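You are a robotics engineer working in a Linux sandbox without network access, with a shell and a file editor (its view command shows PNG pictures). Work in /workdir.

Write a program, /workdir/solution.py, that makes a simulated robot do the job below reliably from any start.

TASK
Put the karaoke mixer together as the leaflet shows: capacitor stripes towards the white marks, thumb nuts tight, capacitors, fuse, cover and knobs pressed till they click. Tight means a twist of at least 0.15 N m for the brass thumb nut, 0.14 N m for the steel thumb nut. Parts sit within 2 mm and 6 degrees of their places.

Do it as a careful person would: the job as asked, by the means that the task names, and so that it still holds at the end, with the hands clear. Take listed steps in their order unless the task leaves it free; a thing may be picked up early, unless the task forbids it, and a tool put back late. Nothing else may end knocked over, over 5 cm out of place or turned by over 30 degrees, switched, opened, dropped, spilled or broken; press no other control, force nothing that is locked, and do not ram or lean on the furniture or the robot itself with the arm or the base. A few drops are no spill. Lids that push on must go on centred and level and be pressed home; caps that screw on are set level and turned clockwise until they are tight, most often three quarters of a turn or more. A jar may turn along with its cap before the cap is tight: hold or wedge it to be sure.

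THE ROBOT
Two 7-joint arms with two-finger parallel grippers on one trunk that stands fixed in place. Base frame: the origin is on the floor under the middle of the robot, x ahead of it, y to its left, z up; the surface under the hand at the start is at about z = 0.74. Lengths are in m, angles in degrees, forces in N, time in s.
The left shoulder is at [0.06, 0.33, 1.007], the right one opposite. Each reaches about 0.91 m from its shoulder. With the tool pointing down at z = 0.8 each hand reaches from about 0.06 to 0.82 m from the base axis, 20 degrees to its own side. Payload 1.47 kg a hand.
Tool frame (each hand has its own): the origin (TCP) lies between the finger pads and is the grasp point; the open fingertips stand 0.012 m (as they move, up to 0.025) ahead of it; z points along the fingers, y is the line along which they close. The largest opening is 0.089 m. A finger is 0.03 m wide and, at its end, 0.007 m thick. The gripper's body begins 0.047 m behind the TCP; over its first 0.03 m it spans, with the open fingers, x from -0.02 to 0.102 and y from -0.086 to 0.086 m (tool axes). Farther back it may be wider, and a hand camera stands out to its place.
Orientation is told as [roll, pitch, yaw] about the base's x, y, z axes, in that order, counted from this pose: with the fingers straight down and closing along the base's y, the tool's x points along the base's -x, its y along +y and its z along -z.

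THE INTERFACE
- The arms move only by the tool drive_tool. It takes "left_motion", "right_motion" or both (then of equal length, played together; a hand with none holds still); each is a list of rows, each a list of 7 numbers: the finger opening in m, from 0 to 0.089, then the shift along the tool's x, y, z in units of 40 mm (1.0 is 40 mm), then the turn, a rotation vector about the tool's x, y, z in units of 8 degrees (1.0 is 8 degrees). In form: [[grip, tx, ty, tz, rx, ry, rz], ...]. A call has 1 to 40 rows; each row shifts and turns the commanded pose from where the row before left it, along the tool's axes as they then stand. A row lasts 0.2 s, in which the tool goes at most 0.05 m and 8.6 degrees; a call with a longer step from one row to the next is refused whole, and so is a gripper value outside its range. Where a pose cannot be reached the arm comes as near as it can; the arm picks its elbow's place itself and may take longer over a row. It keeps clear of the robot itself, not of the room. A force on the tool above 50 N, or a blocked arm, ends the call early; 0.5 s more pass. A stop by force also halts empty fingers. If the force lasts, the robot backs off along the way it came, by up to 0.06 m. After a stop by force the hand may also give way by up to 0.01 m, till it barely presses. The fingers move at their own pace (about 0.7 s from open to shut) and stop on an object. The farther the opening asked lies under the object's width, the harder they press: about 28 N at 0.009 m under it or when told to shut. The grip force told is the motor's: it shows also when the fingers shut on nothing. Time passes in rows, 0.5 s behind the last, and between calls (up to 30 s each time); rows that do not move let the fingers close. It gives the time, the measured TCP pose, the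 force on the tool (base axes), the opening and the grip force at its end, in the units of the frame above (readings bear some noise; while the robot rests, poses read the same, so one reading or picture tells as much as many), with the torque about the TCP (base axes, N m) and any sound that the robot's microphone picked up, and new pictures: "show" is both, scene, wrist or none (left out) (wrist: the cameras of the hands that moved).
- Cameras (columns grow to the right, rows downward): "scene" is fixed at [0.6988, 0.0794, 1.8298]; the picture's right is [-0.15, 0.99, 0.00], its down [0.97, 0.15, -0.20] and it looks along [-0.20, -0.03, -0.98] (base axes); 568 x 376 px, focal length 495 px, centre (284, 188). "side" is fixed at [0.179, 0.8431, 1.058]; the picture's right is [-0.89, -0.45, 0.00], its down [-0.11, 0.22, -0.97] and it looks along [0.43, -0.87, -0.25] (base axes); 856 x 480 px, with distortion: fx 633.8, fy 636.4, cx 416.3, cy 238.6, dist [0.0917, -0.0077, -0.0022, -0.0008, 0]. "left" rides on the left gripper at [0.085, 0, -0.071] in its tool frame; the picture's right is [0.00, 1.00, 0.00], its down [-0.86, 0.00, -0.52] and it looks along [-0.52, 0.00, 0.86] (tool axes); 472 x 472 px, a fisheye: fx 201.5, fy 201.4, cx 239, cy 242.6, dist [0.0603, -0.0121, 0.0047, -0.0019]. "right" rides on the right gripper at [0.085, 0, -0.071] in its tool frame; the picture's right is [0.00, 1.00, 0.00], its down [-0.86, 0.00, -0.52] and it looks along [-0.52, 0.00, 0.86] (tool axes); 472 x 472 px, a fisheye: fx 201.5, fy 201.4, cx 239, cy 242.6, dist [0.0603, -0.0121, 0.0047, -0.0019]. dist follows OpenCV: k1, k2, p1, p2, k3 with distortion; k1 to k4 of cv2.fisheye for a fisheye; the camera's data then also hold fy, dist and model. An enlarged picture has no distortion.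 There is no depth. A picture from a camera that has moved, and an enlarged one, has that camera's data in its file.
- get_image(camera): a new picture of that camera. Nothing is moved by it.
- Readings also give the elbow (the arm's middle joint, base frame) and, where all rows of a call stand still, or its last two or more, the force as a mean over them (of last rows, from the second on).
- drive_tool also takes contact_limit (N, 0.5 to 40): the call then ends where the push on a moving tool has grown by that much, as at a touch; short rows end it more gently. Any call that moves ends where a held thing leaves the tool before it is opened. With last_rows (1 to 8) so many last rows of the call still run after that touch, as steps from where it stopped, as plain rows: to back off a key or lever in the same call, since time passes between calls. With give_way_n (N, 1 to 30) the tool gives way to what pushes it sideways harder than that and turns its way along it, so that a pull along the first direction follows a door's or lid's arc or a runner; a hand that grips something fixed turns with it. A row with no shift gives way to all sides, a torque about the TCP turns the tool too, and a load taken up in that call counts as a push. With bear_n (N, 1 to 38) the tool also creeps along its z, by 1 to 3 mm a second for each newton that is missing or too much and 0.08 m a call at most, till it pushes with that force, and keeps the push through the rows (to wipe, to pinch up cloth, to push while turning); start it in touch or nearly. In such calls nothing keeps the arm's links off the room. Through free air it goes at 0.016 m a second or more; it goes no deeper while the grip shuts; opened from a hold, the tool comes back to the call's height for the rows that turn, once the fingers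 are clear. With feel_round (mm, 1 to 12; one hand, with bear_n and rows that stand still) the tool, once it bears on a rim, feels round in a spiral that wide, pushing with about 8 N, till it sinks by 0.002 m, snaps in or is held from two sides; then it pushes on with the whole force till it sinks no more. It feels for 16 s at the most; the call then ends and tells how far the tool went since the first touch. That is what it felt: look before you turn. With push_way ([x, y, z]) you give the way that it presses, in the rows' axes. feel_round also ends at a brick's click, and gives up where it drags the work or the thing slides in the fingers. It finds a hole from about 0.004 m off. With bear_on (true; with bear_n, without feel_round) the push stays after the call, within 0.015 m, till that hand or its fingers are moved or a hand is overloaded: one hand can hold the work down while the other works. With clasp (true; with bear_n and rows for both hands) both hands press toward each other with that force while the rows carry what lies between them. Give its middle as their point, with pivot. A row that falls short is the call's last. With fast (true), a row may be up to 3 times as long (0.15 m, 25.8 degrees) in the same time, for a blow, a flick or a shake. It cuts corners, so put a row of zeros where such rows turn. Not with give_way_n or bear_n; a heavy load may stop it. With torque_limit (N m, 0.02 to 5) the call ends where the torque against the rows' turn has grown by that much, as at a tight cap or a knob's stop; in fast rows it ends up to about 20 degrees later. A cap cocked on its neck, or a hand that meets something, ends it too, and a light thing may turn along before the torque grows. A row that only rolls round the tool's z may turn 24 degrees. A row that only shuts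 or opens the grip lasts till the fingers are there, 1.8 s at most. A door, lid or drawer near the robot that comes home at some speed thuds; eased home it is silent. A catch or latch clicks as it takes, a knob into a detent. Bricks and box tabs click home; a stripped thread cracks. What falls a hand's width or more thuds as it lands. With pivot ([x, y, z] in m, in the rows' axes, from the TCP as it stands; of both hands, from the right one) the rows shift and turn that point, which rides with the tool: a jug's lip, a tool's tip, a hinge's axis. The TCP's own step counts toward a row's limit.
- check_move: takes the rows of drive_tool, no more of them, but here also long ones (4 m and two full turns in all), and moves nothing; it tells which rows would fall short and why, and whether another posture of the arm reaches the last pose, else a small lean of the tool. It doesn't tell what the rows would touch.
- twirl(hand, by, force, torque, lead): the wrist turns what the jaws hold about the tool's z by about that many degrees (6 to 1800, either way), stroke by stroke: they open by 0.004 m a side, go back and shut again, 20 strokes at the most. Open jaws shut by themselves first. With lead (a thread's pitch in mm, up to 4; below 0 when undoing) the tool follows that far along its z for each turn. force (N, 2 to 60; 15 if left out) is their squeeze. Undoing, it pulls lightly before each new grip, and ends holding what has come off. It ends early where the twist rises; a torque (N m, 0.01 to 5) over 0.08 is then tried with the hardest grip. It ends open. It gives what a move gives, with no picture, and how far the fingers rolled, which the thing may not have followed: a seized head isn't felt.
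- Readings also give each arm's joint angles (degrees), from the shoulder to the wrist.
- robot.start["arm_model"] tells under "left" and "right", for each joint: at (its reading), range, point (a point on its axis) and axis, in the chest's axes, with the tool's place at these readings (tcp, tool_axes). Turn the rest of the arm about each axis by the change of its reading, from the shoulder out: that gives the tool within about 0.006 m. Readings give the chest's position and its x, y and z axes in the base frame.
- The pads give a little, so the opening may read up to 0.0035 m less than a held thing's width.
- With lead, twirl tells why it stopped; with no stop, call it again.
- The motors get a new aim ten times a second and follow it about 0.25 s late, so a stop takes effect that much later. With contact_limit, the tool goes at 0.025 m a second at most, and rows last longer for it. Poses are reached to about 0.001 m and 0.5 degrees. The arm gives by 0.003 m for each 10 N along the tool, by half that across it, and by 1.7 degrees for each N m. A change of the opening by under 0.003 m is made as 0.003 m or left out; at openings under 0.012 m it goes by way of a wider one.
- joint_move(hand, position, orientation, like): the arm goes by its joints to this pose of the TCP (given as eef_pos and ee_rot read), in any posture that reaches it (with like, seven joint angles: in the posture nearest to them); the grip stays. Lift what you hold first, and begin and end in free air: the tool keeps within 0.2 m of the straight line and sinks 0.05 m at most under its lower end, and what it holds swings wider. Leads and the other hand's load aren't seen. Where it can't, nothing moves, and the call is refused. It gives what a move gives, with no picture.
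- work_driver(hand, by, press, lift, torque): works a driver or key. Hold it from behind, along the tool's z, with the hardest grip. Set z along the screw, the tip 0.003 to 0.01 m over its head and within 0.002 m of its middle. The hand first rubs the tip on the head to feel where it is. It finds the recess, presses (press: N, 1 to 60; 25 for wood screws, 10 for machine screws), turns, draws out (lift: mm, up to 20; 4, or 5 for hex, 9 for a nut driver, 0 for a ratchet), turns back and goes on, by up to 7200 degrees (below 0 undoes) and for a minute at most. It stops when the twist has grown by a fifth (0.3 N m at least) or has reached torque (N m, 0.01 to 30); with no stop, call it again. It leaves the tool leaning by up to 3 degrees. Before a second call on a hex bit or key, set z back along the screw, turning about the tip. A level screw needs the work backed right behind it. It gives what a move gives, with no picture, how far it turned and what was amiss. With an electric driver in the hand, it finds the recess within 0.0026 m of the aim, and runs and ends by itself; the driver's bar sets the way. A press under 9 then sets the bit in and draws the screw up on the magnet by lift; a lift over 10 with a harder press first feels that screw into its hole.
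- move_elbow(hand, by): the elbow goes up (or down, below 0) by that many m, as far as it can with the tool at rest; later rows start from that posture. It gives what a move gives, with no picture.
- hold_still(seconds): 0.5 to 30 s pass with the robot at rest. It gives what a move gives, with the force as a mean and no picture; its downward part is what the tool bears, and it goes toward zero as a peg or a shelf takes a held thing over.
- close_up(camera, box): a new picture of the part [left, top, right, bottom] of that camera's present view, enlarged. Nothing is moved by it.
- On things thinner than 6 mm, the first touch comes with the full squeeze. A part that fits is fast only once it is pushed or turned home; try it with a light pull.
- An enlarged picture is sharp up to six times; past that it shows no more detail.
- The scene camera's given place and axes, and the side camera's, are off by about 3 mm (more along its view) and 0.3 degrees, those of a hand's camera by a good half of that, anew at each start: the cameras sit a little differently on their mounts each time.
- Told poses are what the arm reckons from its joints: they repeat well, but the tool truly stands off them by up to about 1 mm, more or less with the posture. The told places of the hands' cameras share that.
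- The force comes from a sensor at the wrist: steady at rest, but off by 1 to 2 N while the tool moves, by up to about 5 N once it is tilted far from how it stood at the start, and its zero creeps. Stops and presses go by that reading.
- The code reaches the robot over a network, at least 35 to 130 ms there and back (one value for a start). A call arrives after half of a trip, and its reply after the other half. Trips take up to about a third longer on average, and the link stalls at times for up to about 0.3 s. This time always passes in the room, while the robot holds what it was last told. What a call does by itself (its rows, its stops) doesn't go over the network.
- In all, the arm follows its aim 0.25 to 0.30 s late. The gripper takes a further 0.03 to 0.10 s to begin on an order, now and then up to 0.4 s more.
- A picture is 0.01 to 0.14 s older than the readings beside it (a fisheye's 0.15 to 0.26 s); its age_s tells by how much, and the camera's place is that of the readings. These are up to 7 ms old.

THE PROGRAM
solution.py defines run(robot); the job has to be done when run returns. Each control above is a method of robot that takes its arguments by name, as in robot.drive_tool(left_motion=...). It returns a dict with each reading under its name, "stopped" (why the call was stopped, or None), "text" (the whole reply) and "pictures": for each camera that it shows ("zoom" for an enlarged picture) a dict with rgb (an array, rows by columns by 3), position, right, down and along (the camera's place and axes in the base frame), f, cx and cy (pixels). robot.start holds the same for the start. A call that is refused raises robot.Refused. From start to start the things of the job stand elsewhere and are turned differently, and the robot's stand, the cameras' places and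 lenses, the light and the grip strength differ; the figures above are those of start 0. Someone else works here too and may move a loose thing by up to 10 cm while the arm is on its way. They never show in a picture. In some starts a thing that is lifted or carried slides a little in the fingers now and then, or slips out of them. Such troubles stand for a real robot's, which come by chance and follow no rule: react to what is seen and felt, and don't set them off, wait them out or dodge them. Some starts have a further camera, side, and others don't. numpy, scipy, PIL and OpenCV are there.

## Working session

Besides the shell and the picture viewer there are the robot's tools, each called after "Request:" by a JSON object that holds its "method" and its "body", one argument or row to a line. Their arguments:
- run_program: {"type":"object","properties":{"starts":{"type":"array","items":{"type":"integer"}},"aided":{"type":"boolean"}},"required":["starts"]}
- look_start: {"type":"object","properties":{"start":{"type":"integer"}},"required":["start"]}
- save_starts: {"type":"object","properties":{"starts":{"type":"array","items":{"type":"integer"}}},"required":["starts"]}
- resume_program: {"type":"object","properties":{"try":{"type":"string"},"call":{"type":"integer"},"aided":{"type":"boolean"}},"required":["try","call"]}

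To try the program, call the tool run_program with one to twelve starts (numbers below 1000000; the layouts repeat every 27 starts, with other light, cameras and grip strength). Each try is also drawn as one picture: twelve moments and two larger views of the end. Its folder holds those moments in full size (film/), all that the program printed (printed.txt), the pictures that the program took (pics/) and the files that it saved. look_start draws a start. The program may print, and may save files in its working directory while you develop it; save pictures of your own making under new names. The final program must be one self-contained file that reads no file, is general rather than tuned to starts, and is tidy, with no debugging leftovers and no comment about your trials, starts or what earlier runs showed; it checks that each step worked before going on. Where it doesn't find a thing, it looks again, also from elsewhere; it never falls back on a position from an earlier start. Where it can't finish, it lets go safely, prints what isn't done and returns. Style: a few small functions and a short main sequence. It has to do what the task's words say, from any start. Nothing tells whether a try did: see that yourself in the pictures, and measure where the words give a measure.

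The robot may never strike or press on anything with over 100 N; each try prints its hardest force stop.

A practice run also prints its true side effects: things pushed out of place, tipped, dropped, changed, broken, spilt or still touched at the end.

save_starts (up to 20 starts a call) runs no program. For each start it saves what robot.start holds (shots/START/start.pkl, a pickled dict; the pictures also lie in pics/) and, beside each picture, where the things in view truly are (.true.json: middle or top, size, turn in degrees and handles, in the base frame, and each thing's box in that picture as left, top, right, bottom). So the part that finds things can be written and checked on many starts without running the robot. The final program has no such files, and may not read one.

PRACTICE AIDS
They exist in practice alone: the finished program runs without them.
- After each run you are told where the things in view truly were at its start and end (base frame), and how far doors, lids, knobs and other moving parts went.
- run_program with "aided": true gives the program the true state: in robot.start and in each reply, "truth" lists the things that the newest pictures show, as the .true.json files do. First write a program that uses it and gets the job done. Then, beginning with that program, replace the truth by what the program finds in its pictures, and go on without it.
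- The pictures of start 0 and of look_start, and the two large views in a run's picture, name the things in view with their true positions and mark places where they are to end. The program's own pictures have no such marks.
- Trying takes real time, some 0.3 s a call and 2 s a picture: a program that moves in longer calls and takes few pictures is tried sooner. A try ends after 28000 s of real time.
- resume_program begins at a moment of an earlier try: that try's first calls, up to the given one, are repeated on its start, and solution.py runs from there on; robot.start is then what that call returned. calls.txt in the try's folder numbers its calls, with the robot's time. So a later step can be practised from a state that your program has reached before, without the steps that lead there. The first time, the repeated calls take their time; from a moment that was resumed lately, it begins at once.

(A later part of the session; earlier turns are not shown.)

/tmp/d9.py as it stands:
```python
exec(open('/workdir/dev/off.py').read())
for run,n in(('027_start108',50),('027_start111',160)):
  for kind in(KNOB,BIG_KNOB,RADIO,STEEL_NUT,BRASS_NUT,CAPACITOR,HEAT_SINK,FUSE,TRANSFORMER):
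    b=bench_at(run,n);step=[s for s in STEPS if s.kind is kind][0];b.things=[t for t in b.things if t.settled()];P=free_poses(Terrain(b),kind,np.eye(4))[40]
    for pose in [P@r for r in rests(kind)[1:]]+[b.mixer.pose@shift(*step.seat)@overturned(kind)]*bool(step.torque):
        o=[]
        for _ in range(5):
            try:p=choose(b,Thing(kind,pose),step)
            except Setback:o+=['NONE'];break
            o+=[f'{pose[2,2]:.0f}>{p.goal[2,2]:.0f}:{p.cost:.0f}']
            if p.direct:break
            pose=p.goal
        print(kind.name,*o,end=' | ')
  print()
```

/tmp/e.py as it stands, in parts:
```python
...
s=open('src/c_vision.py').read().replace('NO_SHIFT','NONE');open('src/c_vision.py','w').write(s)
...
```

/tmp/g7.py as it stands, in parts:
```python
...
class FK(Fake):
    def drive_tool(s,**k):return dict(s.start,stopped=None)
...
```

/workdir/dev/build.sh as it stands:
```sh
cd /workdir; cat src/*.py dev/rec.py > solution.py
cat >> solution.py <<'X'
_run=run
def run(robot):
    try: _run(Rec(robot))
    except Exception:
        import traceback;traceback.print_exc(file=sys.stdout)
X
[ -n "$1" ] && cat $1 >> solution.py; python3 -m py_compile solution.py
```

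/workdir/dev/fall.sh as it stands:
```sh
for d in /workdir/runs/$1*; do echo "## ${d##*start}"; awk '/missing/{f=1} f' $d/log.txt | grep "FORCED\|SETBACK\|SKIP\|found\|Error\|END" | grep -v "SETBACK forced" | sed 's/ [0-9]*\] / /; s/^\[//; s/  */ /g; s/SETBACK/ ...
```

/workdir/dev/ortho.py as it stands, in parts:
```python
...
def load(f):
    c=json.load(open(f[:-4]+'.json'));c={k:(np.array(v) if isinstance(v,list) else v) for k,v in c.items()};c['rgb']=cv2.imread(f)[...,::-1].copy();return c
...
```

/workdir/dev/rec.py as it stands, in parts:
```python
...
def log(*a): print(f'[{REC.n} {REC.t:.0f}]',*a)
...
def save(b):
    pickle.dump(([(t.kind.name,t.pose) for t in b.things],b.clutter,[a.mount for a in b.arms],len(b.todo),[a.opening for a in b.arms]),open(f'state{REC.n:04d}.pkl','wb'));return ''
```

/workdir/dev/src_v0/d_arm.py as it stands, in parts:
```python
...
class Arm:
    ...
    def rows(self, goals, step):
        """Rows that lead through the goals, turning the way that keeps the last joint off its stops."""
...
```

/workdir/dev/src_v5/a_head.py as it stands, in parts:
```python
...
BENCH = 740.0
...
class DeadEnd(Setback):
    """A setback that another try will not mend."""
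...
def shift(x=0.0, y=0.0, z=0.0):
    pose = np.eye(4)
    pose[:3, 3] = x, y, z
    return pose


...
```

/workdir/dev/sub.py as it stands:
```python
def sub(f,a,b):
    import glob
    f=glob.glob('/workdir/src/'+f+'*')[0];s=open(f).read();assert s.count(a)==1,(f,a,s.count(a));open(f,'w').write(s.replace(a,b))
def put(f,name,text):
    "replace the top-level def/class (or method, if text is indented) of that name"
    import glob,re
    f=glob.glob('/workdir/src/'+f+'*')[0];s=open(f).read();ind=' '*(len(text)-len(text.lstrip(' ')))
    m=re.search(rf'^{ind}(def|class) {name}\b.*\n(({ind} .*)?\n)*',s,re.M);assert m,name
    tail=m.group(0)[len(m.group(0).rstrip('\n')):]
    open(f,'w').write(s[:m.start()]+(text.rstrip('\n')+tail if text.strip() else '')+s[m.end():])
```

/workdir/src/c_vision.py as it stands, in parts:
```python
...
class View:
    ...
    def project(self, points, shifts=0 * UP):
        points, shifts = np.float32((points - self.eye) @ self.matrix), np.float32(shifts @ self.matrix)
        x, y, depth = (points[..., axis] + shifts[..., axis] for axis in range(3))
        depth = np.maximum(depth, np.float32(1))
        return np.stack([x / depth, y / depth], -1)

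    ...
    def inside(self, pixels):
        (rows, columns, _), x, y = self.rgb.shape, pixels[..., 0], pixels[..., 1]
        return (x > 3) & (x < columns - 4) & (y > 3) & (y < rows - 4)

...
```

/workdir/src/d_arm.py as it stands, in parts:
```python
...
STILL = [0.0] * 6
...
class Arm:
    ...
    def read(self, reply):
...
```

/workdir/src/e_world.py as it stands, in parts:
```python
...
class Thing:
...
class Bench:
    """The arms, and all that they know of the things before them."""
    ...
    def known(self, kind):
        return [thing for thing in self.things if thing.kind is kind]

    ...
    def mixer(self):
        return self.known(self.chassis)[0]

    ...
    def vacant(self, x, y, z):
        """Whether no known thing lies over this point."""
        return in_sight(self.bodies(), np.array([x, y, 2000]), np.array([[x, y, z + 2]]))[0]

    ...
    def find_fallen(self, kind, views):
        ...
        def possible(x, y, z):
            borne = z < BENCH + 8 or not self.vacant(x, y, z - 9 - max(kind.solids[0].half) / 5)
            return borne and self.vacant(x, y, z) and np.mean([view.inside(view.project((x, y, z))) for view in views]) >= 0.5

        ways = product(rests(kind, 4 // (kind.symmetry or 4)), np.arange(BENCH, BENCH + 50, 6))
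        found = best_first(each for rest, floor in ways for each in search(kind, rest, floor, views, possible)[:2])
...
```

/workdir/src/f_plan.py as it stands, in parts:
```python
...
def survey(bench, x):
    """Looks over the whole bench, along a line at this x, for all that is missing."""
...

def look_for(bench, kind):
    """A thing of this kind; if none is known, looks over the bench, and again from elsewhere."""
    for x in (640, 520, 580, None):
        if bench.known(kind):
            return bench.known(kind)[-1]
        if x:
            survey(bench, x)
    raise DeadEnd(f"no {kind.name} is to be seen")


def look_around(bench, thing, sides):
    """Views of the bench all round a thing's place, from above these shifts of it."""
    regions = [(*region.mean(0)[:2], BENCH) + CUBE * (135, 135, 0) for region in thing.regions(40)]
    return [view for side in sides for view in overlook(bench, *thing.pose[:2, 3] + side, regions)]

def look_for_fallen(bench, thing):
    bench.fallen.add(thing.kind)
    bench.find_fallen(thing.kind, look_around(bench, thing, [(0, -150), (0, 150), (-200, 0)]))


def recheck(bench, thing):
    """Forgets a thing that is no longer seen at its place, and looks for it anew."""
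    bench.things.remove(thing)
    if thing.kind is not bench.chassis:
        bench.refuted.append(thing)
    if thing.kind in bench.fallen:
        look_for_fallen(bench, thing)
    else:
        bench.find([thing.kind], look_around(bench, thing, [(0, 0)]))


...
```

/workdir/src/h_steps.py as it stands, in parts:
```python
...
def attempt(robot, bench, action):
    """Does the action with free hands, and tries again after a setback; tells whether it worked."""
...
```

```bash
cd /workdir && cat > /tmp/e11.py <<'X'
exec(open('/workdir/dev/sub.py').read())
put('f_','look_for','')
sub('f_','''def recheck(''','''def look_for(bench, kind):
    """A thing of this kind. If none is known, looks over the bench from three distances, then for one that has fallen."""
    for x in (640, 520, 580):
        if not bench.known(kind):
            survey(bench, x)
    for y in (0, -270, 270):
        if not bench.known(kind) and bench.backdrop and bench.known(bench.chassis):
            look_for_fallen(bench, Thing(kind, shift(y=y) @ bench.mixer.pose))
    if not bench.known(kind):
        raise DeadEnd(f"no {kind.name} is to be seen")
    return bench.known(kind)[-1]


def recheck(''')
sub('e_','''            borne = z < BENCH + 8 or not self.vacant(x, y, z - 9 - max(kind.solids[0].half) / 5)
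            return borne and self.vacant(x, y, z) and np.mean([view.inside(view.project((x, y, z))) for view in views]) >= 0.5

''','''            borne = x > front if z < BENCH + 8 else not self.vacant(x, y, z - 9 - max(kind.solids[0].half) / 5)
            return borne and self.vacant(x, y, z) and np.mean([view.inside(view.project((x, y, z))) for view in views]) >= 0.5

        front = np.min(self.ground, 0)[0] - 50
''')
X
python3 /tmp/e11.py; time python3 /tmp/d9.py
```

```text
black knob 0>1:7 1>1:1 | black knob 0>1:7 1>1:1 | black knob 0>1:7 1>1:1 | black knob 0>1:7 1>1:1 | black knob -1>0:37 0>1:9 1>1:1 | silver knob 0>1:7 1>1:1 | silver knob 0>1:7 1>1:1 | silver knob 0>1:7 1>1:1 | silver knob 0>1:7 1>1:1 | silver knob -1>0:37 0>1:9 1>1:1 | radio module 0>1:7 1>1:2 | radio module 0>1:8 1>1:2 | radio module 0>1:7 1>1:1 | radio module 0>1:8 1>1:2 | radio module -1>0:37 0>1:9 1>1:3 | steel thumb nut 0>1:7 1>1:1 | steel thumb nut 0>1:7 1>1:1 | steel thumb nut 0>1:7 1>1:1 | steel thumb nut 0>1:7 1>1:1 | steel thumb nut -1>0:37 0>1:8 1>1:2 | brass thumb nut 0>1:7 1>1:1 | brass thumb nut 0>1:7 1>1:1 | brass thumb nut 0>1:7 1>1:1 | brass thumb nut 0>1:7 1>1:1 | brass thumb nut -1>0:37 0>1:8 1>1:1 | capacitor 0>1:7 1>1:1 | capacitor 0>1:7 1>1:1 | capacitor 0>1:7 1>1:1 | capacitor 0>1:7 1>1:1 | capacitor -1>0:37 0>1:9 1>1:1 | heat sink 0>1:8 1>1:1 | heat sink 0>1:8 1>1:1 | heat sink 0>1:8 1>1:1 | heat sink 0>1:8 1>1:1 | fuse 0>1:32 | fuse 0>1:25 | fuse 0>1:32 | transformer 0>1:9 1>1:1 | transformer 0>1:9 1>1:1 | transformer 0>1:9 1>1:1 | transformer 0>1:9 1>1:1 | 
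black knob 0>1:9 1>1:1 | black knob 0>1:9 1>1:1 | black knob 0>1:9 1>1:1 | black knob 0>1:9 1>1:1 | black knob -1>0:52 0>1:7 1>1:1 | silver knob 0>1:9 1>1:1 | silver knob 0>1:9 1>1:1 | silver knob 0>1:9 1>1:1 | silver knob 0>1:9 1>1:1 | silver knob -1>0:38 0>1:7 1>1:1 | radio module 0>1:9 1>1:2 | radio module 0>1:9 1>1:2 | radio module 0>1:9 1>1:1 | radio module 0>1:9 1>1:2 | radio module -1>0:38 0>1:7 1>1:2 | steel thumb nut 0>0:31 0>1:7 1>1:2 | steel thumb nut 0>0:31 0>1:7 1>1:2 | steel thumb nut 0>0:31 0>1:7 1>1:2 | steel thumb nut 0>0:31 0>1:7 1>1:2 | steel thumb nut -1>0:37 0>1:8 1>1:2 | brass thumb nut 0>0:31 0>1:7 1>1:1 | brass thumb nut 0>0:31 0>1:7 1>1:1 | brass thumb nut 0>0:31 0>1:7 1>1:1 | brass thumb nut 0>0:31 0>1:7 1>1:1 | brass thumb nut -1>0:37 0>1:8 1>1:1 | capacitor 0>1:10 1>1:2 | capacitor 0>1:10 1>1:1 | capacitor 0>1:10 1>1:2 | capacitor 0>1:10 1>1:1 | capacitor -1>0:45 0>1:7 1>1:1 | heat sink 0>1:10 1>1:1 | heat sink 0>1:10 1>1:1 | heat sink 0>1:10 1>1:1 | heat sink 0>1:10 1>1:1 | fuse 0>1:73 | fuse 0>1:31 | fuse 0>1:73 | transformer 0>1:9 1>1:8 | transformer 0>1:9 1>1:8 | transformer 0>1:9 1>1:8 | transformer 0>1:9 1>1:8 | 
real	1m53.742s
user	3m10.229s
sys	0m0.803s
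```

```bash
cd /workdir && for f in runs/02[1-59]*/log.txt; do awk -v f=${f:5:12} '/=====/{s=substr($0,index($0,"=====")+6)} /\] plan /{p=substr($0,index($0,"lean"))} /gripped/{g=$4} /left the tool/{r=$8} /SETBACK.*(left the fingers|has slid)/{print f, $1,s, p, g, r, ($0~/slid/?"slid":"LEFT"); r=""}' $f; done | sed 's/  */ /g'; echo; cat runs/02[1-59]*/log.txt | awk '/\] plan /{p=substr($0,index($0,"lean")+6); gsub(/[][]/," ",p); split(p,a," "); l=sqrt(a[1]^2+a[2]^2)} /gripped/{n[l>25]++} END{print n[0],n[1]}'; ls -d runs/02[1-59]* | wc -l
```

```text
021_start143 [106 clamp disc lean [-0. 0.] 27 18.4 slid
021_start148 [74 clamp disc lean [0. 0.] 27 17.0 5 LEFT
021_start149 [112 brass thumb nut lean [-0. 0.] 34 23.7 4 LEFT
021_start149 [231 heat sink lean [-0. -0.] 43 34.0 slid
021_start149 [247 heat sink lean [ 2. -3.5] 43 34.0 slid
021_start153 [86 clamp disc lean [-0. -0.] 27 18.4 slid
021_start153 [103 clamp disc lean [-0. 0.] 27 18.4 slid
021_start153 [119 clamp disc lean [ 0. -0.] 27 18.4 slid
022_start166 [259 tone board lean [7.1 3.7] 25 16.0 9 LEFT
022_start169 [253 radio module lean [-0. -0.] 33 24.0 slid
022_start170 [62 transformer lean [0. 0.] 57 46.8 slid
022_start170 [80 transformer lean [ 0. -0.] 57 46.8 slid
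022_start171 [311 radio module lean [-10.3 -10.9] 33 24.0 slid
022_start175 [63 transformer lean [-5.7 -5.7] 57 47.7 slid
022_start176 [226 fuse lean [ 0.2 -64. ] 28 18.8 slid
022_start176 [244 fuse lean [ -0.2 -64. ] 28 18.8 slid
022_start176 [407 steel thumb nut lean [-0. -0.] 29 18.4 slid
022_start179 [145 capacitor lean [0. 0.] 27 17.6 slid
022_start179 [190 capacitor lean [0. 0.] 27 18.1 slid
022_start183 [79 transformer lean [ -3.9 -14.5] 57 46.8 slid
022_start184 [118 brass thumb nut lean [-0. -0.] 34 23.7 11 LEFT
025_start191 [223 tone board lean [ 0. -0.] 25 15.8 16 LEFT
025_start198 [369 face plate lean [-0. -4.] 67 58.1 6 LEFT
025_start198 [384 face plate lean [-0. -4.] 67 58.1 5 LEFT
025_start198 [494 silver knob lean [ 0. -0.] 34 24.8 slid
029_start218 [56 transformer lean [-2.8 2.8] 57 46.9 slid
029_start219 [54 transformer lean [-0. 0.] 57 48.1 4 LEFT
029_start219 [176 capacitor lean [ 0. -0.] 27 17.9 10 LEFT
029_start219 [400 steel thumb nut lean [0. 0.] 29 19.5 slid
029_start223 [445 black knob lean [0. 0.] 26 16.6 slid
029_start224 [58 transformer lean [ 0. -0.] 57 46.4 slid
029_start226 [302 steel thumb nut lean [-10.4 -38.6] 29 18.4 5 LEFT

743 83
61
```

```bash
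cd /workdir && cat > dev/droptest3.py <<'X'
import os
_drive=Arm.drive;_S=int(os.getcwd()[-3:]);_rng=np.random.default_rng(_S);_todo={(_S*5+4*i)%17 for i in range(4)};_B=[]
def drive(self,rows,**o):
    k=17-len(_B[0].todo) if _B else -1
    if self.load and not o and len(rows)>11 and k in _todo:
        _todo.remove(k);r=int(_rng.integers(2,min(len(rows)-7,14)))
        M=[[float(v) for v in ((self.opening if i<r else self.width+10)/1000,*row)] for i,row in enumerate(rows[:r+3])]
        self.read(self.robot.drive_tool(**{self.name+'_motion':M}));log('FORCED',self.load.kind.name,save(_B[0]))
        return _drive(self,[STILL])
    return _drive(self,rows,**o)
Arm.drive=drive
def _run(robot):
    bench=Bench(robot);_B.append(bench);attempt(robot,bench,calibrate);attempt(robot,bench,prepare)
    while bench.todo and _todo|{0} and (_todo or bench.fallen&{s.kind for s in bench.todo}):
        if not attempt(robot,bench,install):
            log('SKIP',bench.todo[0].kind.name);break
    attempt(robot,bench,park);log('END',len(bench.todo))
X
sh dev/build.sh dev/droptest3.py; rm -rf dev/src_v6; cp -r src dev/src_v6; df -h /workdir | tail -1
```

```text
/dev/vda        252G   17G   65G  21% /
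```

Request:
{"method": "run_program", "body": {
  "starts": [120,121,122,123,124,125,126,127,128,129,130,131],
  "aided": true
}}

```text
start 120: the program ran to its end; ended at 1346 s after 619 calls; force stops 0; side effects: none; picture: runs/030_start120/film.png
truly, at the start (base frame, m): mixer chassis middle [0.635, -0.103, 0.764], turned -96.0 degrees; ring transformer middle [0.637, 0.074, 0.752], turned 88.0 degrees; clamp disc middle [0.576, 0.203, 0.743], turned -46.0 degrees; black heat sink middle [0.738, -0.41, 0.758], turned 170.0 degrees; brown tone board middle [0.788, 0.312, 0.754], turned 92.0 degrees; radio module middle [0.519, -0.118, 0.748], turned 168.0 degrees; blue face plate middle [0.777, 0.064, 0.753], turned -90.0 degrees; brass thumb nut middle [0.63, 0.317, 0.745], turned -29.0 degrees; blue capacitor middle [0.535, -0.311, 0.756], turned 113.0 degrees; blue capacitor middle [0.661, -0.39, 0.756], turned -112.0 degrees; red fuse middle [0.734, -0.361, 0.743], turned -73.0 degrees; steel thumb nut middle [0.587, 0.147, 0.745], turned 83.0 degrees; steel thumb nut middle [0.534, 0.067, 0.745], turned -107.0 degrees; black knob middle [0.524, -0.219, 0.748], turned 120.0 degrees; black knob middle [0.59, -0.474, 0.748], turned 162.0 degrees; black knob middle [0.698, -0.296, 0.748], turned -114.0 degrees
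truly, at the end (base frame, m): mixer chassis middle [0.634, -0.103, 0.764], turned -96.0 degrees; ring transformer middle [0.676, -0.026, 0.759], turned 62.0 degrees; clamp disc middle [0.676, -0.025, 0.774], turned -52.0 degrees; black heat sink middle [0.658, -0.188, 0.769], turned -96.0 degrees; brown tone board middle [0.601, -0.1, 0.771], turned -96.0 degrees; radio module middle [0.608, -0.038, 0.766], turned -96.0 degrees; blue face plate middle [0.602, -0.099, 0.76], turned -96.0 degrees; brass thumb nut middle [0.676, -0.026, 0.783], turned -155.0 degrees; blue capacitor middle [0.666, -0.114, 0.767], turned -97.0 degrees; blue capacitor middle [0.67, -0.08, 0.767], turned -96.0 degrees; red fuse middle [0.663, -0.147, 0.764], turned 84.0 degrees; steel thumb nut middle [0.591, -0.2, 0.779], turned -30.0 degrees; steel thumb nut middle [0.612, 0.001, 0.779], turned -73.0 degrees; black knob middle [0.603, -0.08, 0.783], turned 77.0 degrees; black knob middle [0.6, -0.108, 0.783], turned 79.0 degrees; black knob middle [0.597, -0.136, 0.783], turned 150.0 degrees

start 121: the program ran to its end; ended at 1263 s after 584 calls; force stops 0; side effects: none; picture: runs/030_start121/film.png
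truly, at the start (base frame, m): mixer chassis middle [0.541, 0.006, 0.764], turned -86.0 degrees; ring transformer middle [0.751, 0.29, 0.752], turned -71.0 degrees; clamp disc middle [0.554, 0.184, 0.743], turned -176.0 degrees; black heat sink middle [0.655, -0.376, 0.758], turned 125.0 degrees; brown tone board middle [0.506, 0.337, 0.754], turned -59.0 degrees; radio module middle [0.429, -0.053, 0.748], turned -10.0 degrees; blue face plate middle [0.66, 0.12, 0.753], turned -90.0 degrees; brass thumb nut middle [0.629, 0.308, 0.745], turned 0.0 degrees; blue capacitor middle [0.578, -0.148, 0.756], turned 67.0 degrees; blue capacitor middle [0.688, -0.427, 0.756], turned 115.0 degrees; red fuse middle [0.543, -0.314, 0.743], turned 133.0 degrees; steel thumb nut middle [0.495, 0.172, 0.745], turned 56.0 degrees; steel thumb nut middle [0.421, 0.13, 0.745], turned 71.0 degrees; black knob middle [0.509, -0.188, 0.748], turned 135.0 degrees; black knob middle [0.51, -0.24, 0.748], turned -26.0 degrees; black knob middle [0.605, -0.308, 0.748], turned 101.0 degrees
truly, at the end (base frame, m): mixer chassis middle [0.542, 0.007, 0.764], turned -86.0 degrees; ring transformer middle [0.568, 0.09, 0.759], turned 39.0 degrees; clamp disc middle [0.569, 0.09, 0.774], turned -171.0 degrees; black heat sink middle [0.581, -0.073, 0.769], turned 94.0 degrees; brown tone board middle [0.508, 0.004, 0.771], turned -86.0 degrees; radio module middle [0.503, 0.066, 0.766], turned -86.0 degrees; blue face plate middle [0.509, 0.004, 0.76], turned -86.0 degrees; brass thumb nut middle [0.569, 0.09, 0.783], turned -16.0 degrees; blue capacitor middle [0.575, 0.001, 0.767], turned -86.0 degrees; blue capacitor middle [0.573, 0.035, 0.767], turned -87.0 degrees; red fuse middle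 [0.578, -0.032, 0.764], turned -86.0 degrees; steel thumb nut middle [0.501, 0.105, 0.779], turned 0.0 degrees; steel thumb nut middle [0.516, -0.096, 0.779], turned 7.0 degrees; black knob middle [0.507, 0.024, 0.783], turned 81.0 degrees; black knob middle [0.509, -0.004, 0.783], turned -64.0 degrees; black knob middle [0.511, -0.032, 0.783], turned -2.0 degrees

start 122: the program ran to its end; ended at 1193 s after 629 calls; force stops 0; side effects: none; picture: runs/030_start122/film.png
truly, at the start (base frame, m): mixer chassis middle [0.595, -0.115, 0.764], turned 110.0 degrees; ring transformer middle [0.663, 0.057, 0.752], turned -93.0 degrees; clamp disc middle [0.655, 0.165, 0.743], turned -90.0 degrees; black heat sink middle [0.713, -0.454, 0.758], turned -180.0 degrees; brown tone board middle [0.538, 0.207, 0.754], turned -93.0 degrees; radio module middle [0.57, -0.412, 0.748], turned -68.0 degrees; blue face plate middle [0.748, 0.155, 0.753], turned -83.0 degrees; brass thumb nut middle [0.84, 0.231, 0.745], turned -151.0 degrees; blue capacitor middle [0.629, -0.383, 0.756], turned -86.0 degrees; blue capacitor middle [0.608, -0.322, 0.756], turned 71.0 degrees; red fuse middle [0.698, -0.513, 0.743], turned 145.0 degrees; steel thumb nut middle [0.904, 0.194, 0.745], turned 166.0 degrees; steel thumb nut middle [0.681, 0.306, 0.745], turned -34.0 degrees; black knob middle [0.646, -0.292, 0.748], turned 89.0 degrees; black knob middle [0.511, -0.395, 0.748], turned 12.0 degrees; black knob middle [0.746, -0.021, 0.748], turned -94.0 degrees
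truly, at the end (base frame, m): mixer chassis middle [0.595, -0.117, 0.764], turned 110.0 degrees; ring transformer middle [0.591, -0.204, 0.759], turned -133.0 degrees; clamp disc middle [0.592, -0.204, 0.774], turned -114.0 degrees; black heat sink middle [0.594, -0.115, 0.769], turned -176.0 degrees; brown tone board middle [0.538, 0.207, 0.754], turned -93.0 degrees; radio module middle [0.57, -0.412, 0.748], turned -68.0 degrees; blue face plate middle [0.748, 0.155, 0.753], turned -83.0 degrees; brass thumb nut middle [0.591, -0.204, 0.783], turned 127.0 degrees; blue capacitor middle [0.573, -0.152, 0.767], turned 111.0 degrees; blue capacitor middle [0.561, -0.121, 0.767], turned 110.0 degrees; red fuse middle [0.55, -0.089, 0.764], turned -70.0 degrees; steel thumb nut middle [0.904, 0.194, 0.745], turned 166.0 degrees; steel thumb nut middle [0.681, 0.306, 0.745], turned -34.0 degrees; black knob middle [0.646, -0.292, 0.748], turned 89.0 degrees; black knob middle [0.511, -0.395, 0.748], turned 12.0 degrees; black knob middle [0.746, -0.021, 0.748], turned -94.0 degrees

start 123: the program ran to its end; ended at 1230 s after 550 calls; force stops 0; side effects: none; picture: runs/030_start123/film.png
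truly, at the start (base frame, m): mixer chassis middle [0.575, 0.03, 0.764], turned -90.0 degrees; ring transformer middle [0.707, 0.454, 0.752], turned 112.0 degrees; clamp disc middle [0.79, 0.42, 0.743], turned 68.0 degrees; black heat sink middle [0.626, -0.293, 0.758], turned 167.0 degrees; brown tone board middle [0.503, 0.307, 0.754], turned -89.0 degrees; radio module middle [0.51, -0.179, 0.748], turned 179.0 degrees; blue face plate middle [0.701, 0.202, 0.753], turned -88.0 degrees; brass thumb nut middle [0.625, 0.312, 0.745], turned -39.0 degrees; blue capacitor middle [0.595, -0.199, 0.756], turned 21.0 degrees; blue capacitor middle [0.502, -0.124, 0.756], turned 52.0 degrees; red fuse middle [0.475, -0.354, 0.743], turned 100.0 degrees; steel thumb nut middle [0.482, 0.144, 0.745], turned -94.0 degrees; steel thumb nut middle [0.602, 0.247, 0.745], turned 114.0 degrees; black knob middle [0.637, -0.36, 0.748], turned -152.0 degrees; black knob middle [0.471, -0.021, 0.748], turned 37.0 degrees; black knob middle [0.575, -0.158, 0.748], turned -130.0 degrees
truly, at the end (base frame, m): mixer chassis middle [0.575, 0.029, 0.764], turned -90.0 degrees; ring transformer middle [0.607, 0.11, 0.759], turned 82.0 degrees; clamp disc middle [0.608, 0.111, 0.774], turned 38.0 degrees; black heat sink middle [0.607, -0.053, 0.769], turned -90.0 degrees; brown tone board middle [0.541, 0.029, 0.771], turned -90.0 degrees; radio module middle [0.541, 0.091, 0.766], turned -90.0 degrees; blue face plate middle [0.542, 0.03, 0.76], turned -90.0 degrees; brass thumb nut middle [0.608, 0.11, 0.783], turned -43.0 degrees; blue capacitor middle [0.608, 0.055, 0.767], turned -90.0 degrees; blue capacitor middle [0.607, 0.021, 0.767], turned -90.0 degrees; red fuse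 middle [0.607, -0.012, 0.764], turned 89.0 degrees; steel thumb nut middle [0.542, 0.13, 0.779], turned 176.0 degrees; steel thumb nut middle [0.541, -0.072, 0.779], turned -146.0 degrees; black knob middle [0.541, -0.007, 0.783], turned 118.0 degrees; black knob middle [0.541, 0.049, 0.783], turned 17.0 degrees; black knob middle [0.541, 0.021, 0.783], turned -113.0 degrees

start 124: the program ran to its end; ended at 769 s after 415 calls; force stops 0; side effects: none; picture: runs/030_start124/film.png
truly, at the start (base frame, m): mixer chassis middle [0.569, -0.117, 0.764], turned -90.0 degrees; ring transformer middle [0.617, 0.168, 0.752], turned 56.0 degrees; clamp disc middle [0.717, 0.179, 0.743], turned -9.0 degrees; black heat sink middle [0.549, -0.307, 0.758], turned 83.0 degrees; brown tone board middle [0.519, 0.182, 0.754], turned -89.0 degrees; radio module middle [0.568, -0.395, 0.748], turned -96.0 degrees; blue face plate middle [0.71, 0.02, 0.753], turned -90.0 degrees; brass thumb nut middle [0.611, 0.256, 0.745], turned -83.0 degrees; blue capacitor middle [0.584, 0.073, 0.756], turned -128.0 degrees; blue capacitor middle [0.476, -0.16, 0.756], turned 11.0 degrees; red fuse middle [0.579, -0.262, 0.743], turned 10.0 degrees; steel thumb nut middle [0.651, 0.091, 0.745], turned 117.0 degrees; steel thumb nut middle [0.609, 0.033, 0.745], turned -172.0 degrees; black knob middle [0.565, -0.459, 0.748], turned -138.0 degrees; black knob middle [0.468, -0.199, 0.748], turned -51.0 degrees; black knob middle [0.728, -0.411, 0.748], turned 104.0 degrees
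truly, at the end (base frame, m): mixer chassis middle [0.569, -0.117, 0.764], turned -90.0 degrees; ring transformer middle [0.602, -0.036, 0.759], turned 161.0 degrees; clamp disc middle [0.602, -0.036, 0.774], turned -9.0 degrees; black heat sink middle [0.549, -0.307, 0.758], turned 83.0 degrees; brown tone board middle [0.519, 0.182, 0.754], turned -89.0 degrees; radio module middle [0.568, -0.395, 0.748], turned -96.0 degrees; blue face plate middle [0.71, 0.02, 0.753], turned -90.0 degrees; brass thumb nut middle [0.602, -0.036, 0.783], turned -108.0 degrees; blue capacitor middle [0.641, -0.109, 0.754], turned -98.0 degrees; blue capacitor middle [0.602, -0.091, 0.767], turned -89.0 degrees; red fuse middle [0.579, -0.262, 0.743], turned 10.0 degrees; steel thumb nut middle [0.651, 0.091, 0.745], turned 117.0 degrees; steel thumb nut middle [0.609, 0.033, 0.745], turned -172.0 degrees; black knob middle [0.565, -0.459, 0.748], turned -138.0 degrees; black knob middle [0.468, -0.199, 0.748], turned -51.0 degrees; black knob middle [0.728, -0.411, 0.748], turned 104.0 degrees

start 125: the program ran to its end; ended at 487 s after 205 calls; force stops 0; side effects: none; picture: runs/030_start125/film.png
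truly, at the start (base frame, m): mixer chassis middle [0.525, -0.07, 0.764], turned -90.0 degrees; ring transformer middle [0.569, 0.102, 0.752], turned -135.0 degrees; clamp disc middle [0.415, 0.044, 0.743], turned 146.0 degrees; black heat sink middle [0.65, -0.403, 0.758], turned 96.0 degrees; brown tone board middle [0.445, 0.23, 0.754], turned -87.0 degrees; radio module middle [0.558, -0.412, 0.748], turned 117.0 degrees; blue face plate middle [0.66, 0.07, 0.753], turned -90.0 degrees; brass thumb nut middle [0.522, 0.186, 0.745], turned 155.0 degrees; blue capacitor middle [0.525, -0.255, 0.756], turned 109.0 degrees; blue capacitor middle [0.595, -0.251, 0.756], turned -25.0 degrees; red fuse middle [0.717, -0.367, 0.743], turned 141.0 degrees; steel thumb nut middle [0.56, 0.307, 0.745], turned -136.0 degrees; steel thumb nut middle [0.631, 0.262, 0.745], turned 65.0 degrees; black knob middle [0.578, -0.315, 0.748], turned 145.0 degrees; black knob middle [0.431, -0.437, 0.748], turned -3.0 degrees; black knob middle [0.418, -0.204, 0.748], turned -163.0 degrees
truly, at the end (base frame, m): mixer chassis middle [0.525, -0.069, 0.764], turned -90.0 degrees; ring transformer middle [0.558, 0.011, 0.759], turned -127.0 degrees; clamp disc middle [0.558, 0.011, 0.774], turned 145.0 degrees; black heat sink middle [0.65, -0.403, 0.758], turned 96.0 degrees; brown tone board middle [0.445, 0.23, 0.754], turned -87.0 degrees; radio module middle [0.558, -0.412, 0.748], turned 117.0 degrees; blue face plate middle [0.66, 0.07, 0.753], turned -90.0 degrees; brass thumb nut middle [0.559, 0.011, 0.783], turned 152.0 degrees; blue capacitor middle [0.603, -0.153, 0.756], turned -53.0 degrees; blue capacitor middle [0.558, -0.043, 0.767], turned -90.0 degrees;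 red fuse middle [0.717, -0.367, 0.743], turned 141.0 degrees; steel thumb nut middle [0.56, 0.307, 0.745], turned -136.0 degrees; steel thumb nut middle [0.631, 0.262, 0.745], turned 65.0 degrees; black knob middle [0.578, -0.315, 0.748], turned 145.0 degrees; black knob middle [0.431, -0.437, 0.748], turned -3.0 degrees; black knob middle [0.418, -0.204, 0.748], turned -163.0 degrees

start 126: the program ran to its end; ended at 1293 s after 566 calls; force stops 0; side effects: none; picture: runs/030_start126/film.png
truly, at the start (base frame, m): mixer chassis middle [0.592, -0.038, 0.764], turned -90.0 degrees; ring transformer middle [0.543, 0.163, 0.752], turned -158.0 degrees; clamp disc middle [0.705, 0.347, 0.743], turned -97.0 degrees; black heat sink middle [0.516, -0.248, 0.758], turned 101.0 degrees; brown tone board middle [0.537, 0.337, 0.754], turned 81.0 degrees; radio module middle [0.581, -0.332, 0.748], turned -178.0 degrees; blue face plate middle [0.71, 0.07, 0.753], turned -90.0 degrees; brass thumb nut middle [0.684, 0.272, 0.745], turned 95.0 degrees; blue capacitor middle [0.689, -0.417, 0.756], turned 83.0 degrees; blue capacitor middle [0.516, -0.435, 0.756], turned -74.0 degrees; red fuse middle [0.846, -0.312, 0.743], turned 54.0 degrees; steel thumb nut middle [0.476, 0.183, 0.745], turned -92.0 degrees; steel thumb nut middle [0.474, 0.097, 0.745], turned 38.0 degrees; black knob middle [0.49, -0.062, 0.748], turned -55.0 degrees; black knob middle [0.652, -0.413, 0.748], turned -103.0 degrees; black knob middle [0.64, -0.196, 0.748], turned 65.0 degrees
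truly, at the end (base frame, m): mixer chassis middle [0.592, -0.038, 0.764], turned -89.0 degrees; ring transformer middle [0.624, 0.043, 0.759], turned -52.0 degrees; clamp disc middle [0.624, 0.043, 0.774], turned 37.0 degrees; black heat sink middle [0.626, -0.119, 0.769], turned 91.0 degrees; brown tone board middle [0.558, -0.039, 0.771], turned -89.0 degrees; radio module middle [0.558, 0.023, 0.766], turned -89.0 degrees; blue face plate middle [0.559, -0.039, 0.76], turned -89.0 degrees; brass thumb nut middle [0.624, 0.043, 0.783], turned 71.0 degrees; blue capacitor middle [0.625, -0.012, 0.767], turned -90.0 degrees; blue capacitor middle [0.625, -0.046, 0.767], turned -90.0 degrees; red fuse middle [0.625, -0.079, 0.764], turned -89.0 degrees; steel thumb nut middle [0.56, -0.139, 0.779], turned -64.0 degrees; steel thumb nut middle [0.558, 0.063, 0.779], turned -52.0 degrees; black knob middle [0.558, -0.019, 0.783], turned -83.0 degrees; black knob middle [0.559, -0.047, 0.783], turned 28.0 degrees; black knob middle [0.559, -0.075, 0.783], turned -34.0 degrees

start 127: the program ran to its end; ended at 1364 s after 575 calls; force stops 0; side effects: none; picture: runs/030_start127/film.png
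truly, at the start (base frame, m): mixer chassis middle [0.575, -0.07, 0.764], turned -90.0 degrees; ring transformer middle [0.782, 0.241, 0.752], turned 168.0 degrees; clamp disc middle [0.612, 0.136, 0.743], turned 10.0 degrees; black heat sink middle [0.526, -0.272, 0.758], turned -146.0 degrees; brown tone board middle [0.523, 0.208, 0.754], turned -88.0 degrees; radio module middle [0.614, -0.276, 0.748], turned 74.0 degrees; blue face plate middle [0.71, 0.07, 0.753], turned -90.0 degrees; brass thumb nut middle [0.478, 0.045, 0.745], turned -160.0 degrees; blue capacitor middle [0.664, -0.379, 0.756], turned 16.0 degrees; blue capacitor middle [0.604, -0.473, 0.756], turned -165.0 degrees; red fuse middle [0.662, -0.121, 0.743], turned -18.0 degrees; steel thumb nut middle [0.453, 0.179, 0.745], turned -14.0 degrees; steel thumb nut middle [0.673, 0.243, 0.745], turned 126.0 degrees; black knob middle [0.603, 0.087, 0.748], turned -168.0 degrees; black knob middle [0.769, -0.376, 0.748], turned 28.0 degrees; black knob middle [0.6, -0.402, 0.748], turned 90.0 degrees
truly, at the end (base frame, m): mixer chassis middle [0.575, -0.071, 0.764], turned -90.0 degrees; ring transformer middle [0.608, 0.011, 0.759], turned 137.0 degrees; clamp disc middle [0.608, 0.01, 0.774], turned -76.0 degrees; black heat sink middle [0.607, -0.153, 0.769], turned -90.0 degrees; brown tone board middle [0.541, -0.071, 0.771], turned -90.0 degrees; radio module middle [0.541, -0.009, 0.766], turned -90.0 degrees; blue face plate middle [0.541, -0.07, 0.76], turned -90.0 degrees; brass thumb nut middle [0.608, 0.01, 0.783], turned -162.0 degrees; blue capacitor middle [0.607, -0.079, 0.767], turned -90.0 degrees; blue capacitor middle [0.608, -0.045, 0.767], turned -91.0 degrees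; red fuse middle [0.607, -0.112, 0.764], turned 90.0 degrees; steel thumb nut middle [0.542, 0.031, 0.779], turned 19.0 degrees; steel thumb nut middle [0.541, -0.171, 0.779], turned 124.0 degrees; black knob middle [0.541, -0.051, 0.783], turned -89.0 degrees; black knob middle [0.541, -0.107, 0.783], turned -66.0 degrees; black knob middle [0.541, -0.079, 0.783], turned -20.0 degrees

start 128: the program ran to its end; ended at 1249 s after 546 calls; force stops 0; side effects: none; picture: runs/030_start128/film.png
truly, at the start (base frame, m): mixer chassis middle [0.525, -0.02, 0.764], turned -90.0 degrees; ring transformer middle [0.622, 0.463, 0.752], turned 49.0 degrees; clamp disc middle [0.742, 0.244, 0.743], turned -126.0 degrees; black heat sink middle [0.775, -0.305, 0.758], turned -79.0 degrees; brown tone board middle [0.484, 0.332, 0.754], turned -68.0 degrees; radio module middle [0.542, -0.292, 0.748], turned 90.0 degrees; blue face plate middle [0.663, 0.137, 0.753], turned -95.0 degrees; brass thumb nut middle [0.625, 0.329, 0.745], turned -25.0 degrees; blue capacitor middle [0.42, 0.021, 0.756], turned 154.0 degrees; blue capacitor middle [0.662, -0.374, 0.756], turned 16.0 degrees; red fuse middle [0.662, -0.313, 0.743], turned 3.0 degrees; steel thumb nut middle [0.684, 0.325, 0.745], turned -109.0 degrees; steel thumb nut middle [0.492, 0.139, 0.745], turned -166.0 degrees; black knob middle [0.532, -0.384, 0.748], turned -38.0 degrees; black knob middle [0.598, -0.333, 0.748], turned -91.0 degrees; black knob middle [0.43, -0.186, 0.748], turned 137.0 degrees
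truly, at the end (base frame, m): mixer chassis middle [0.525, -0.02, 0.764], turned -90.0 degrees; ring transformer middle [0.557, 0.061, 0.759], turned 5.0 degrees; clamp disc middle [0.557, 0.061, 0.774], turned 83.0 degrees; black heat sink middle [0.558, -0.102, 0.769], turned -90.0 degrees; brown tone board middle [0.491, -0.021, 0.771], turned -90.0 degrees; radio module middle [0.491, 0.041, 0.766], turned -90.0 degrees; blue face plate middle [0.492, -0.02, 0.76], turned -90.0 degrees; brass thumb nut middle [0.557, 0.061, 0.783], turned 119.0 degrees; blue capacitor middle [0.558, -0.028, 0.767], turned -90.0 degrees; blue capacitor middle [0.557, 0.006, 0.767], turned -91.0 degrees; red fuse middle [0.558, -0.061, 0.764], turned 90.0 degrees; steel thumb nut middle [0.492, -0.121, 0.779], turned 61.0 degrees; steel thumb nut middle [0.491, 0.081, 0.779], turned 90.0 degrees; black knob middle [0.491, -0.057, 0.783], turned 153.0 degrees; black knob middle [0.491, -0.029, 0.783], turned -62.0 degrees; black knob middle [0.491, -0.001, 0.783], turned 108.0 degrees

start 129: the program ran to its end; ended at 1324 s after 574 calls; force stops 0; side effects: none; picture: runs/030_start129/film.png
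truly, at the start (base frame, m): mixer chassis middle [0.686, -0.136, 0.764], turned -91.0 degrees; ring transformer middle [0.709, 0.067, 0.752], turned 178.0 degrees; clamp disc middle [0.725, 0.235, 0.743], turned -115.0 degrees; black heat sink middle [0.708, -0.356, 0.758], turned 1.0 degrees; brown tone board middle [0.584, 0.172, 0.754], turned -93.0 degrees; radio module middle [0.581, -0.14, 0.748], turned -66.0 degrees; blue face plate middle [0.804, -0.012, 0.753], turned -88.0 degrees; brass thumb nut middle [0.905, 0.166, 0.745], turned 14.0 degrees; blue capacitor middle [0.635, -0.355, 0.756], turned -165.0 degrees; blue capacitor middle [0.875, -0.384, 0.756], turned 72.0 degrees; red fuse middle [0.749, -0.402, 0.743], turned 19.0 degrees; steel thumb nut middle [0.754, 0.142, 0.745], turned -61.0 degrees; steel thumb nut middle [0.733, 0.297, 0.745], turned -1.0 degrees; black knob middle [0.636, -0.29, 0.748], turned -109.0 degrees; black knob middle [0.567, -0.355, 0.748], turned -85.0 degrees; black knob middle [0.716, -0.294, 0.748], turned 122.0 degrees
truly, at the end (base frame, m): mixer chassis middle [0.68, -0.144, 0.764], turned -84.0 degrees; ring transformer middle [0.704, -0.06, 0.759], turned 154.0 degrees; clamp disc middle [0.704, -0.06, 0.774], turned -71.0 degrees; black heat sink middle [0.722, -0.221, 0.769], turned 96.0 degrees; brown tone board middle [0.648, -0.147, 0.771], turned -84.0 degrees; radio module middle [0.64, -0.086, 0.766], turned -83.0 degrees; blue face plate middle [0.648, -0.148, 0.76], turned -84.0 degrees; brass thumb nut middle [0.704, -0.059, 0.783], turned -174.0 degrees; blue capacitor middle [0.71, -0.114, 0.767], turned -83.0 degrees; blue capacitor middle [0.714, -0.148, 0.767], turned -83.0 degrees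; red fuse middle [0.717, -0.181, 0.764], turned 96.0 degrees; steel thumb nut middle [0.636, -0.047, 0.779], turned 139.0 degrees; steel thumb nut middle [0.628, -0.003, 0.749], turned 173.0 degrees; black knob middle [0.636, -0.29, 0.748], turned -109.0 degrees; black knob middle [0.567, -0.355, 0.748], turned -85.0 degrees; black knob middle [0.716, -0.294, 0.748], turned 122.0 degrees

start 130: the program ran to its end; ended at 646 s after 298 calls; force stops 0; side effects: ma capacitor1 on the floor; picture: runs/030_start130/film.png
truly, at the start (base frame, m): mixer chassis middle [0.683, 0.048, 0.764], turned -90.0 degrees; ring transformer middle [0.872, 0.343, 0.752], turned 147.0 degrees; clamp disc middle [0.566, 0.125, 0.743], turned 16.0 degrees; black heat sink middle [0.854, -0.346, 0.758], turned 104.0 degrees; brown tone board middle [0.621, 0.294, 0.754], turned -90.0 degrees; radio module middle [0.716, -0.188, 0.748], turned 7.0 degrees; blue face plate middle [0.81, 0.145, 0.753], turned -91.0 degrees; brass thumb nut middle [0.678, 0.468, 0.745], turned 136.0 degrees; blue capacitor middle [0.661, -0.23, 0.756], turned 115.0 degrees; blue capacitor middle [0.586, -0.313, 0.756], turned 90.0 degrees; red fuse middle [0.566, 0.061, 0.743], turned -80.0 degrees; steel thumb nut middle [0.767, 0.36, 0.745], turned -57.0 degrees; steel thumb nut middle [0.555, 0.338, 0.745], turned 154.0 degrees; black knob middle [0.573, -0.045, 0.748], turned -62.0 degrees; black knob middle [0.75, -0.108, 0.748], turned -180.0 degrees; black knob middle [0.763, -0.355, 0.748], turned 40.0 degrees
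truly, at the end (base frame, m): mixer chassis middle [0.683, 0.048, 0.764], turned -89.0 degrees; ring transformer middle [0.715, 0.129, 0.759], turned 116.0 degrees; clamp disc middle [0.715, 0.129, 0.774], turned 17.0 degrees; black heat sink middle [0.854, -0.346, 0.758], turned 104.0 degrees; brown tone board middle [0.621, 0.294, 0.754], turned -90.0 degrees; radio module middle [0.716, -0.188, 0.748], turned 7.0 degrees; blue face plate middle [0.81, 0.145, 0.753], turned -91.0 degrees; brass thumb nut middle [0.715, 0.129, 0.783], turned 126.0 degrees; blue capacitor middle [0.715, 0.074, 0.767], turned -90.0 degrees; blue capacitor middle [0.436, -0.042, 0.009], turned 24.0 degrees; red fuse middle [0.566, 0.061, 0.743], turned -80.0 degrees; steel thumb nut middle [0.767, 0.36, 0.745], turned -57.0 degrees; steel thumb nut middle [0.555, 0.338, 0.745], turned 154.0 degrees; black knob middle [0.573, -0.045, 0.748], turned -62.0 degrees; black knob middle [0.75, -0.108, 0.748], turned -180.0 degrees; black knob middle [0.763, -0.355, 0.748], turned 40.0 degrees

start 131: the program ran to its end; ended at 1343 s after 608 calls; force stops 0; side effects: none; picture: runs/030_start131/film.png
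truly, at the start (base frame, m): mixer chassis middle [0.598, -0.162, 0.764], turned -88.0 degrees; ring transformer middle [0.627, 0.056, 0.752], turned -119.0 degrees; clamp disc middle [0.712, 0.255, 0.743], turned 26.0 degrees; black heat sink middle [0.495, -0.3, 0.758], turned 73.0 degrees; brown tone board middle [0.541, 0.084, 0.754], turned -94.0 degrees; radio module middle [0.79, -0.391, 0.748], turned 2.0 degrees; blue face plate middle [0.71, 0.02, 0.753], turned -90.0 degrees; brass thumb nut middle [0.802, 0.246, 0.745], turned 54.0 degrees; blue capacitor middle [0.646, -0.349, 0.756], turned -162.0 degrees; blue capacitor middle [0.558, -0.378, 0.756], turned -130.0 degrees; red fuse middle [0.604, -0.5, 0.743], turned -75.0 degrees; steel thumb nut middle [0.614, 0.135, 0.745], turned 11.0 degrees; steel thumb nut middle [0.716, 0.194, 0.745], turned -109.0 degrees; black knob middle [0.592, -0.45, 0.748], turned 127.0 degrees; black knob middle [0.586, -0.54, 0.748], turned 74.0 degrees; black knob middle [0.476, -0.518, 0.748], turned -125.0 degrees
truly, at the end (base frame, m): mixer chassis middle [0.598, -0.163, 0.764], turned -88.0 degrees; ring transformer middle [0.629, -0.081, 0.759], turned -124.0 degrees; clamp disc middle [0.629, -0.081, 0.774], turned -2.0 degrees; black heat sink middle [0.634, -0.244, 0.769], turned 91.0 degrees; brown tone board middle [0.564, -0.164, 0.771], turned -88.0 degrees; radio module middle [0.563, -0.102, 0.766], turned -88.0 degrees; blue face plate middle [0.566, -0.163, 0.76], turned -88.0 degrees; brass thumb nut middle [0.629, -0.081, 0.783], turned 6.0 degrees; blue capacitor middle [0.63, -0.136, 0.767], turned -89.0 degrees; blue capacitor middle [0.631, -0.17, 0.767], turned -89.0 degrees; red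 fuse middle [0.633, -0.203, 0.764], turned 91.0 degrees; steel thumb nut middle [0.568, -0.264, 0.779], turned -118.0 degrees; steel thumb nut middle [0.562, -0.063, 0.779], turned -38.0 degrees; black knob middle [0.565, -0.2, 0.783], turned 124.0 degrees; black knob middle [0.564, -0.144, 0.783], turned -43.0 degrees; black knob middle [0.565, -0.172, 0.783], turned -155.0 degrees
```

```bash
cd /workdir; for d in runs/030*; do echo "${d##*start} drops $(grep -c 'left the fingers' $d/log.txt) setbacks $(grep -c SETBACK $d/log.txt) $(grep 'END\|Error' $d/log.txt)"; done; for s in 122 124 125 129 130; do sh dev/fall.sh 030_start$s | grep -v "left the fingers"; done
```

```text
120 drops 3 setbacks 6 [619 1346] END 0
121 drops 3 setbacks 4 [584 1263] END 0
122 drops 2 setbacks 10 [629 1193] END 11
123 drops 4 setbacks 4 [550 1230] END 1
124 drops 1 setbacks 15 [415 769] END 13
125 drops 2 setbacks 13 [205 486] END 13
126 drops 4 setbacks 4 [566 1293] END 1
127 drops 4 setbacks 6 [575 1364] END 1
128 drops 4 setbacks 4 [546 1249] END 1
129 drops 5 setbacks 18 [574 1324] END 6
130 drops 1 setbacks 13 [298 646] END 13
131 drops 4 setbacks 5 [608 1343] END 1
## 122
93 FORCED brass thumb nut 
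103 found brass thumb nut 0.74 [678 111 740 ] 0 True
235 FORCED heat sink 
245 found heat sink 0.46 [ 587 -135 768] -268 [-3. 56 -0. ]
257 found heat sink 0.48 [ 450 -262 772] -141 [-40 -39 -2. ]
257 S the heat sink is not where it was seen
270 found heat sink 0.51 [ 550 -405 789] 70 [ 15 -53 12]
270 S the heat sink is not where it was seen
282 S the heat sink is not where it was seen
308 found heat sink 0.52 [475 536 740 ] 80 True
322 S the heat sink is not where it was seen
373 found heat sink 0.45 [430 531 740 ] 77 True
387 S the heat sink is not where it was seen
412 found heat sink 0.44 [ 644 -538 740 ] -11 True
425 S the heat sink is not where it was seen
506 found heat sink 0.48 [449 534 740 ] 79 True
519 S the heat sink is not where it was seen
626 S no heat sink is to be seen
626 SKIP heat sink
629 END 11
## 124
128 FORCED capacitor 
138 found capacitor 0.42 [609 28 772 ] -180 [ 0. 0. -57]
151 found capacitor 0.42 [602 -85 790 ] -180 [ 0. -0. -57]
151 S the capacitor is not where it was seen
164 S the capacitor is not where it was seen
242 found capacitor 0.42 [ 562 -315 740 ] 0 True
254 S the capacitor is not where it was seen
309 found capacitor 0.43 [ 541 -313 740 ] 0 True
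321 S the capacitor is not where it was seen
412 found capacitor 0.45 [ 633 -102 737] -26 [ 50 -24 11]
412 S no hand can get at it
412 SKIP capacitor
415 END 13
## 125
54 FORCED transformer 
64 found transformer 0.79 [562 74 740 ] 0 True
173 FORCED capacitor 
183 found capacitor 0.49 [ 602 -154 740 ] -224 True
203 found capacitor 0.44 [ 601 -154 772 ] -180 [ 0. -0. -57]
203 S the capacitor is not where it was seen
203 S no hand can get at it
203 SKIP capacitor
205 END 13
## 129
85 S the fingers did not close on it
94 found clamp disc 0.77 [677 316 740 ] 0 True
94 S the clamp disc is not where it was seen
167 FORCED capacitor 
177 found capacitor 0.65 [ 673 -229 746 ] -110 [ 0. -0. 57]
317 FORCED tone board 
332 found tone board 0.64 [600 34 743] -91 [-0.2 2.3 57 ]
418 found face plate 0.83 [807 -11 740 ] -85 True
486 S it has slid in the fingers
531 FORCED steel thumb nut 
541 found steel thumb nut 0.67 [706 230 740 ] 0 True
572 found steel thumb nut 0.57 [600 -47 749] 1 [57 0.7 0. ]
572 S no hand can get at it
572 SKIP steel thumb nut
574 END 6
## 130
51 found transformer 0.79 [851 437 740 ] 0 True
51 S the transformer is not where it was seen
179 FORCED capacitor 
190 found capacitor 0.44 [717 -50 778 ] -180 [ 0. 0. -57]
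202 S the capacitor is not where it was seen
229 found capacitor 0.43 [ 694 -437 740 ] -129 True
242 S the capacitor is not where it was seen
295 found capacitor 0.44 [ 846 -352 740 ] 0 True
295 S no hand can get at it
295 SKIP capacitor
298 END 13
```

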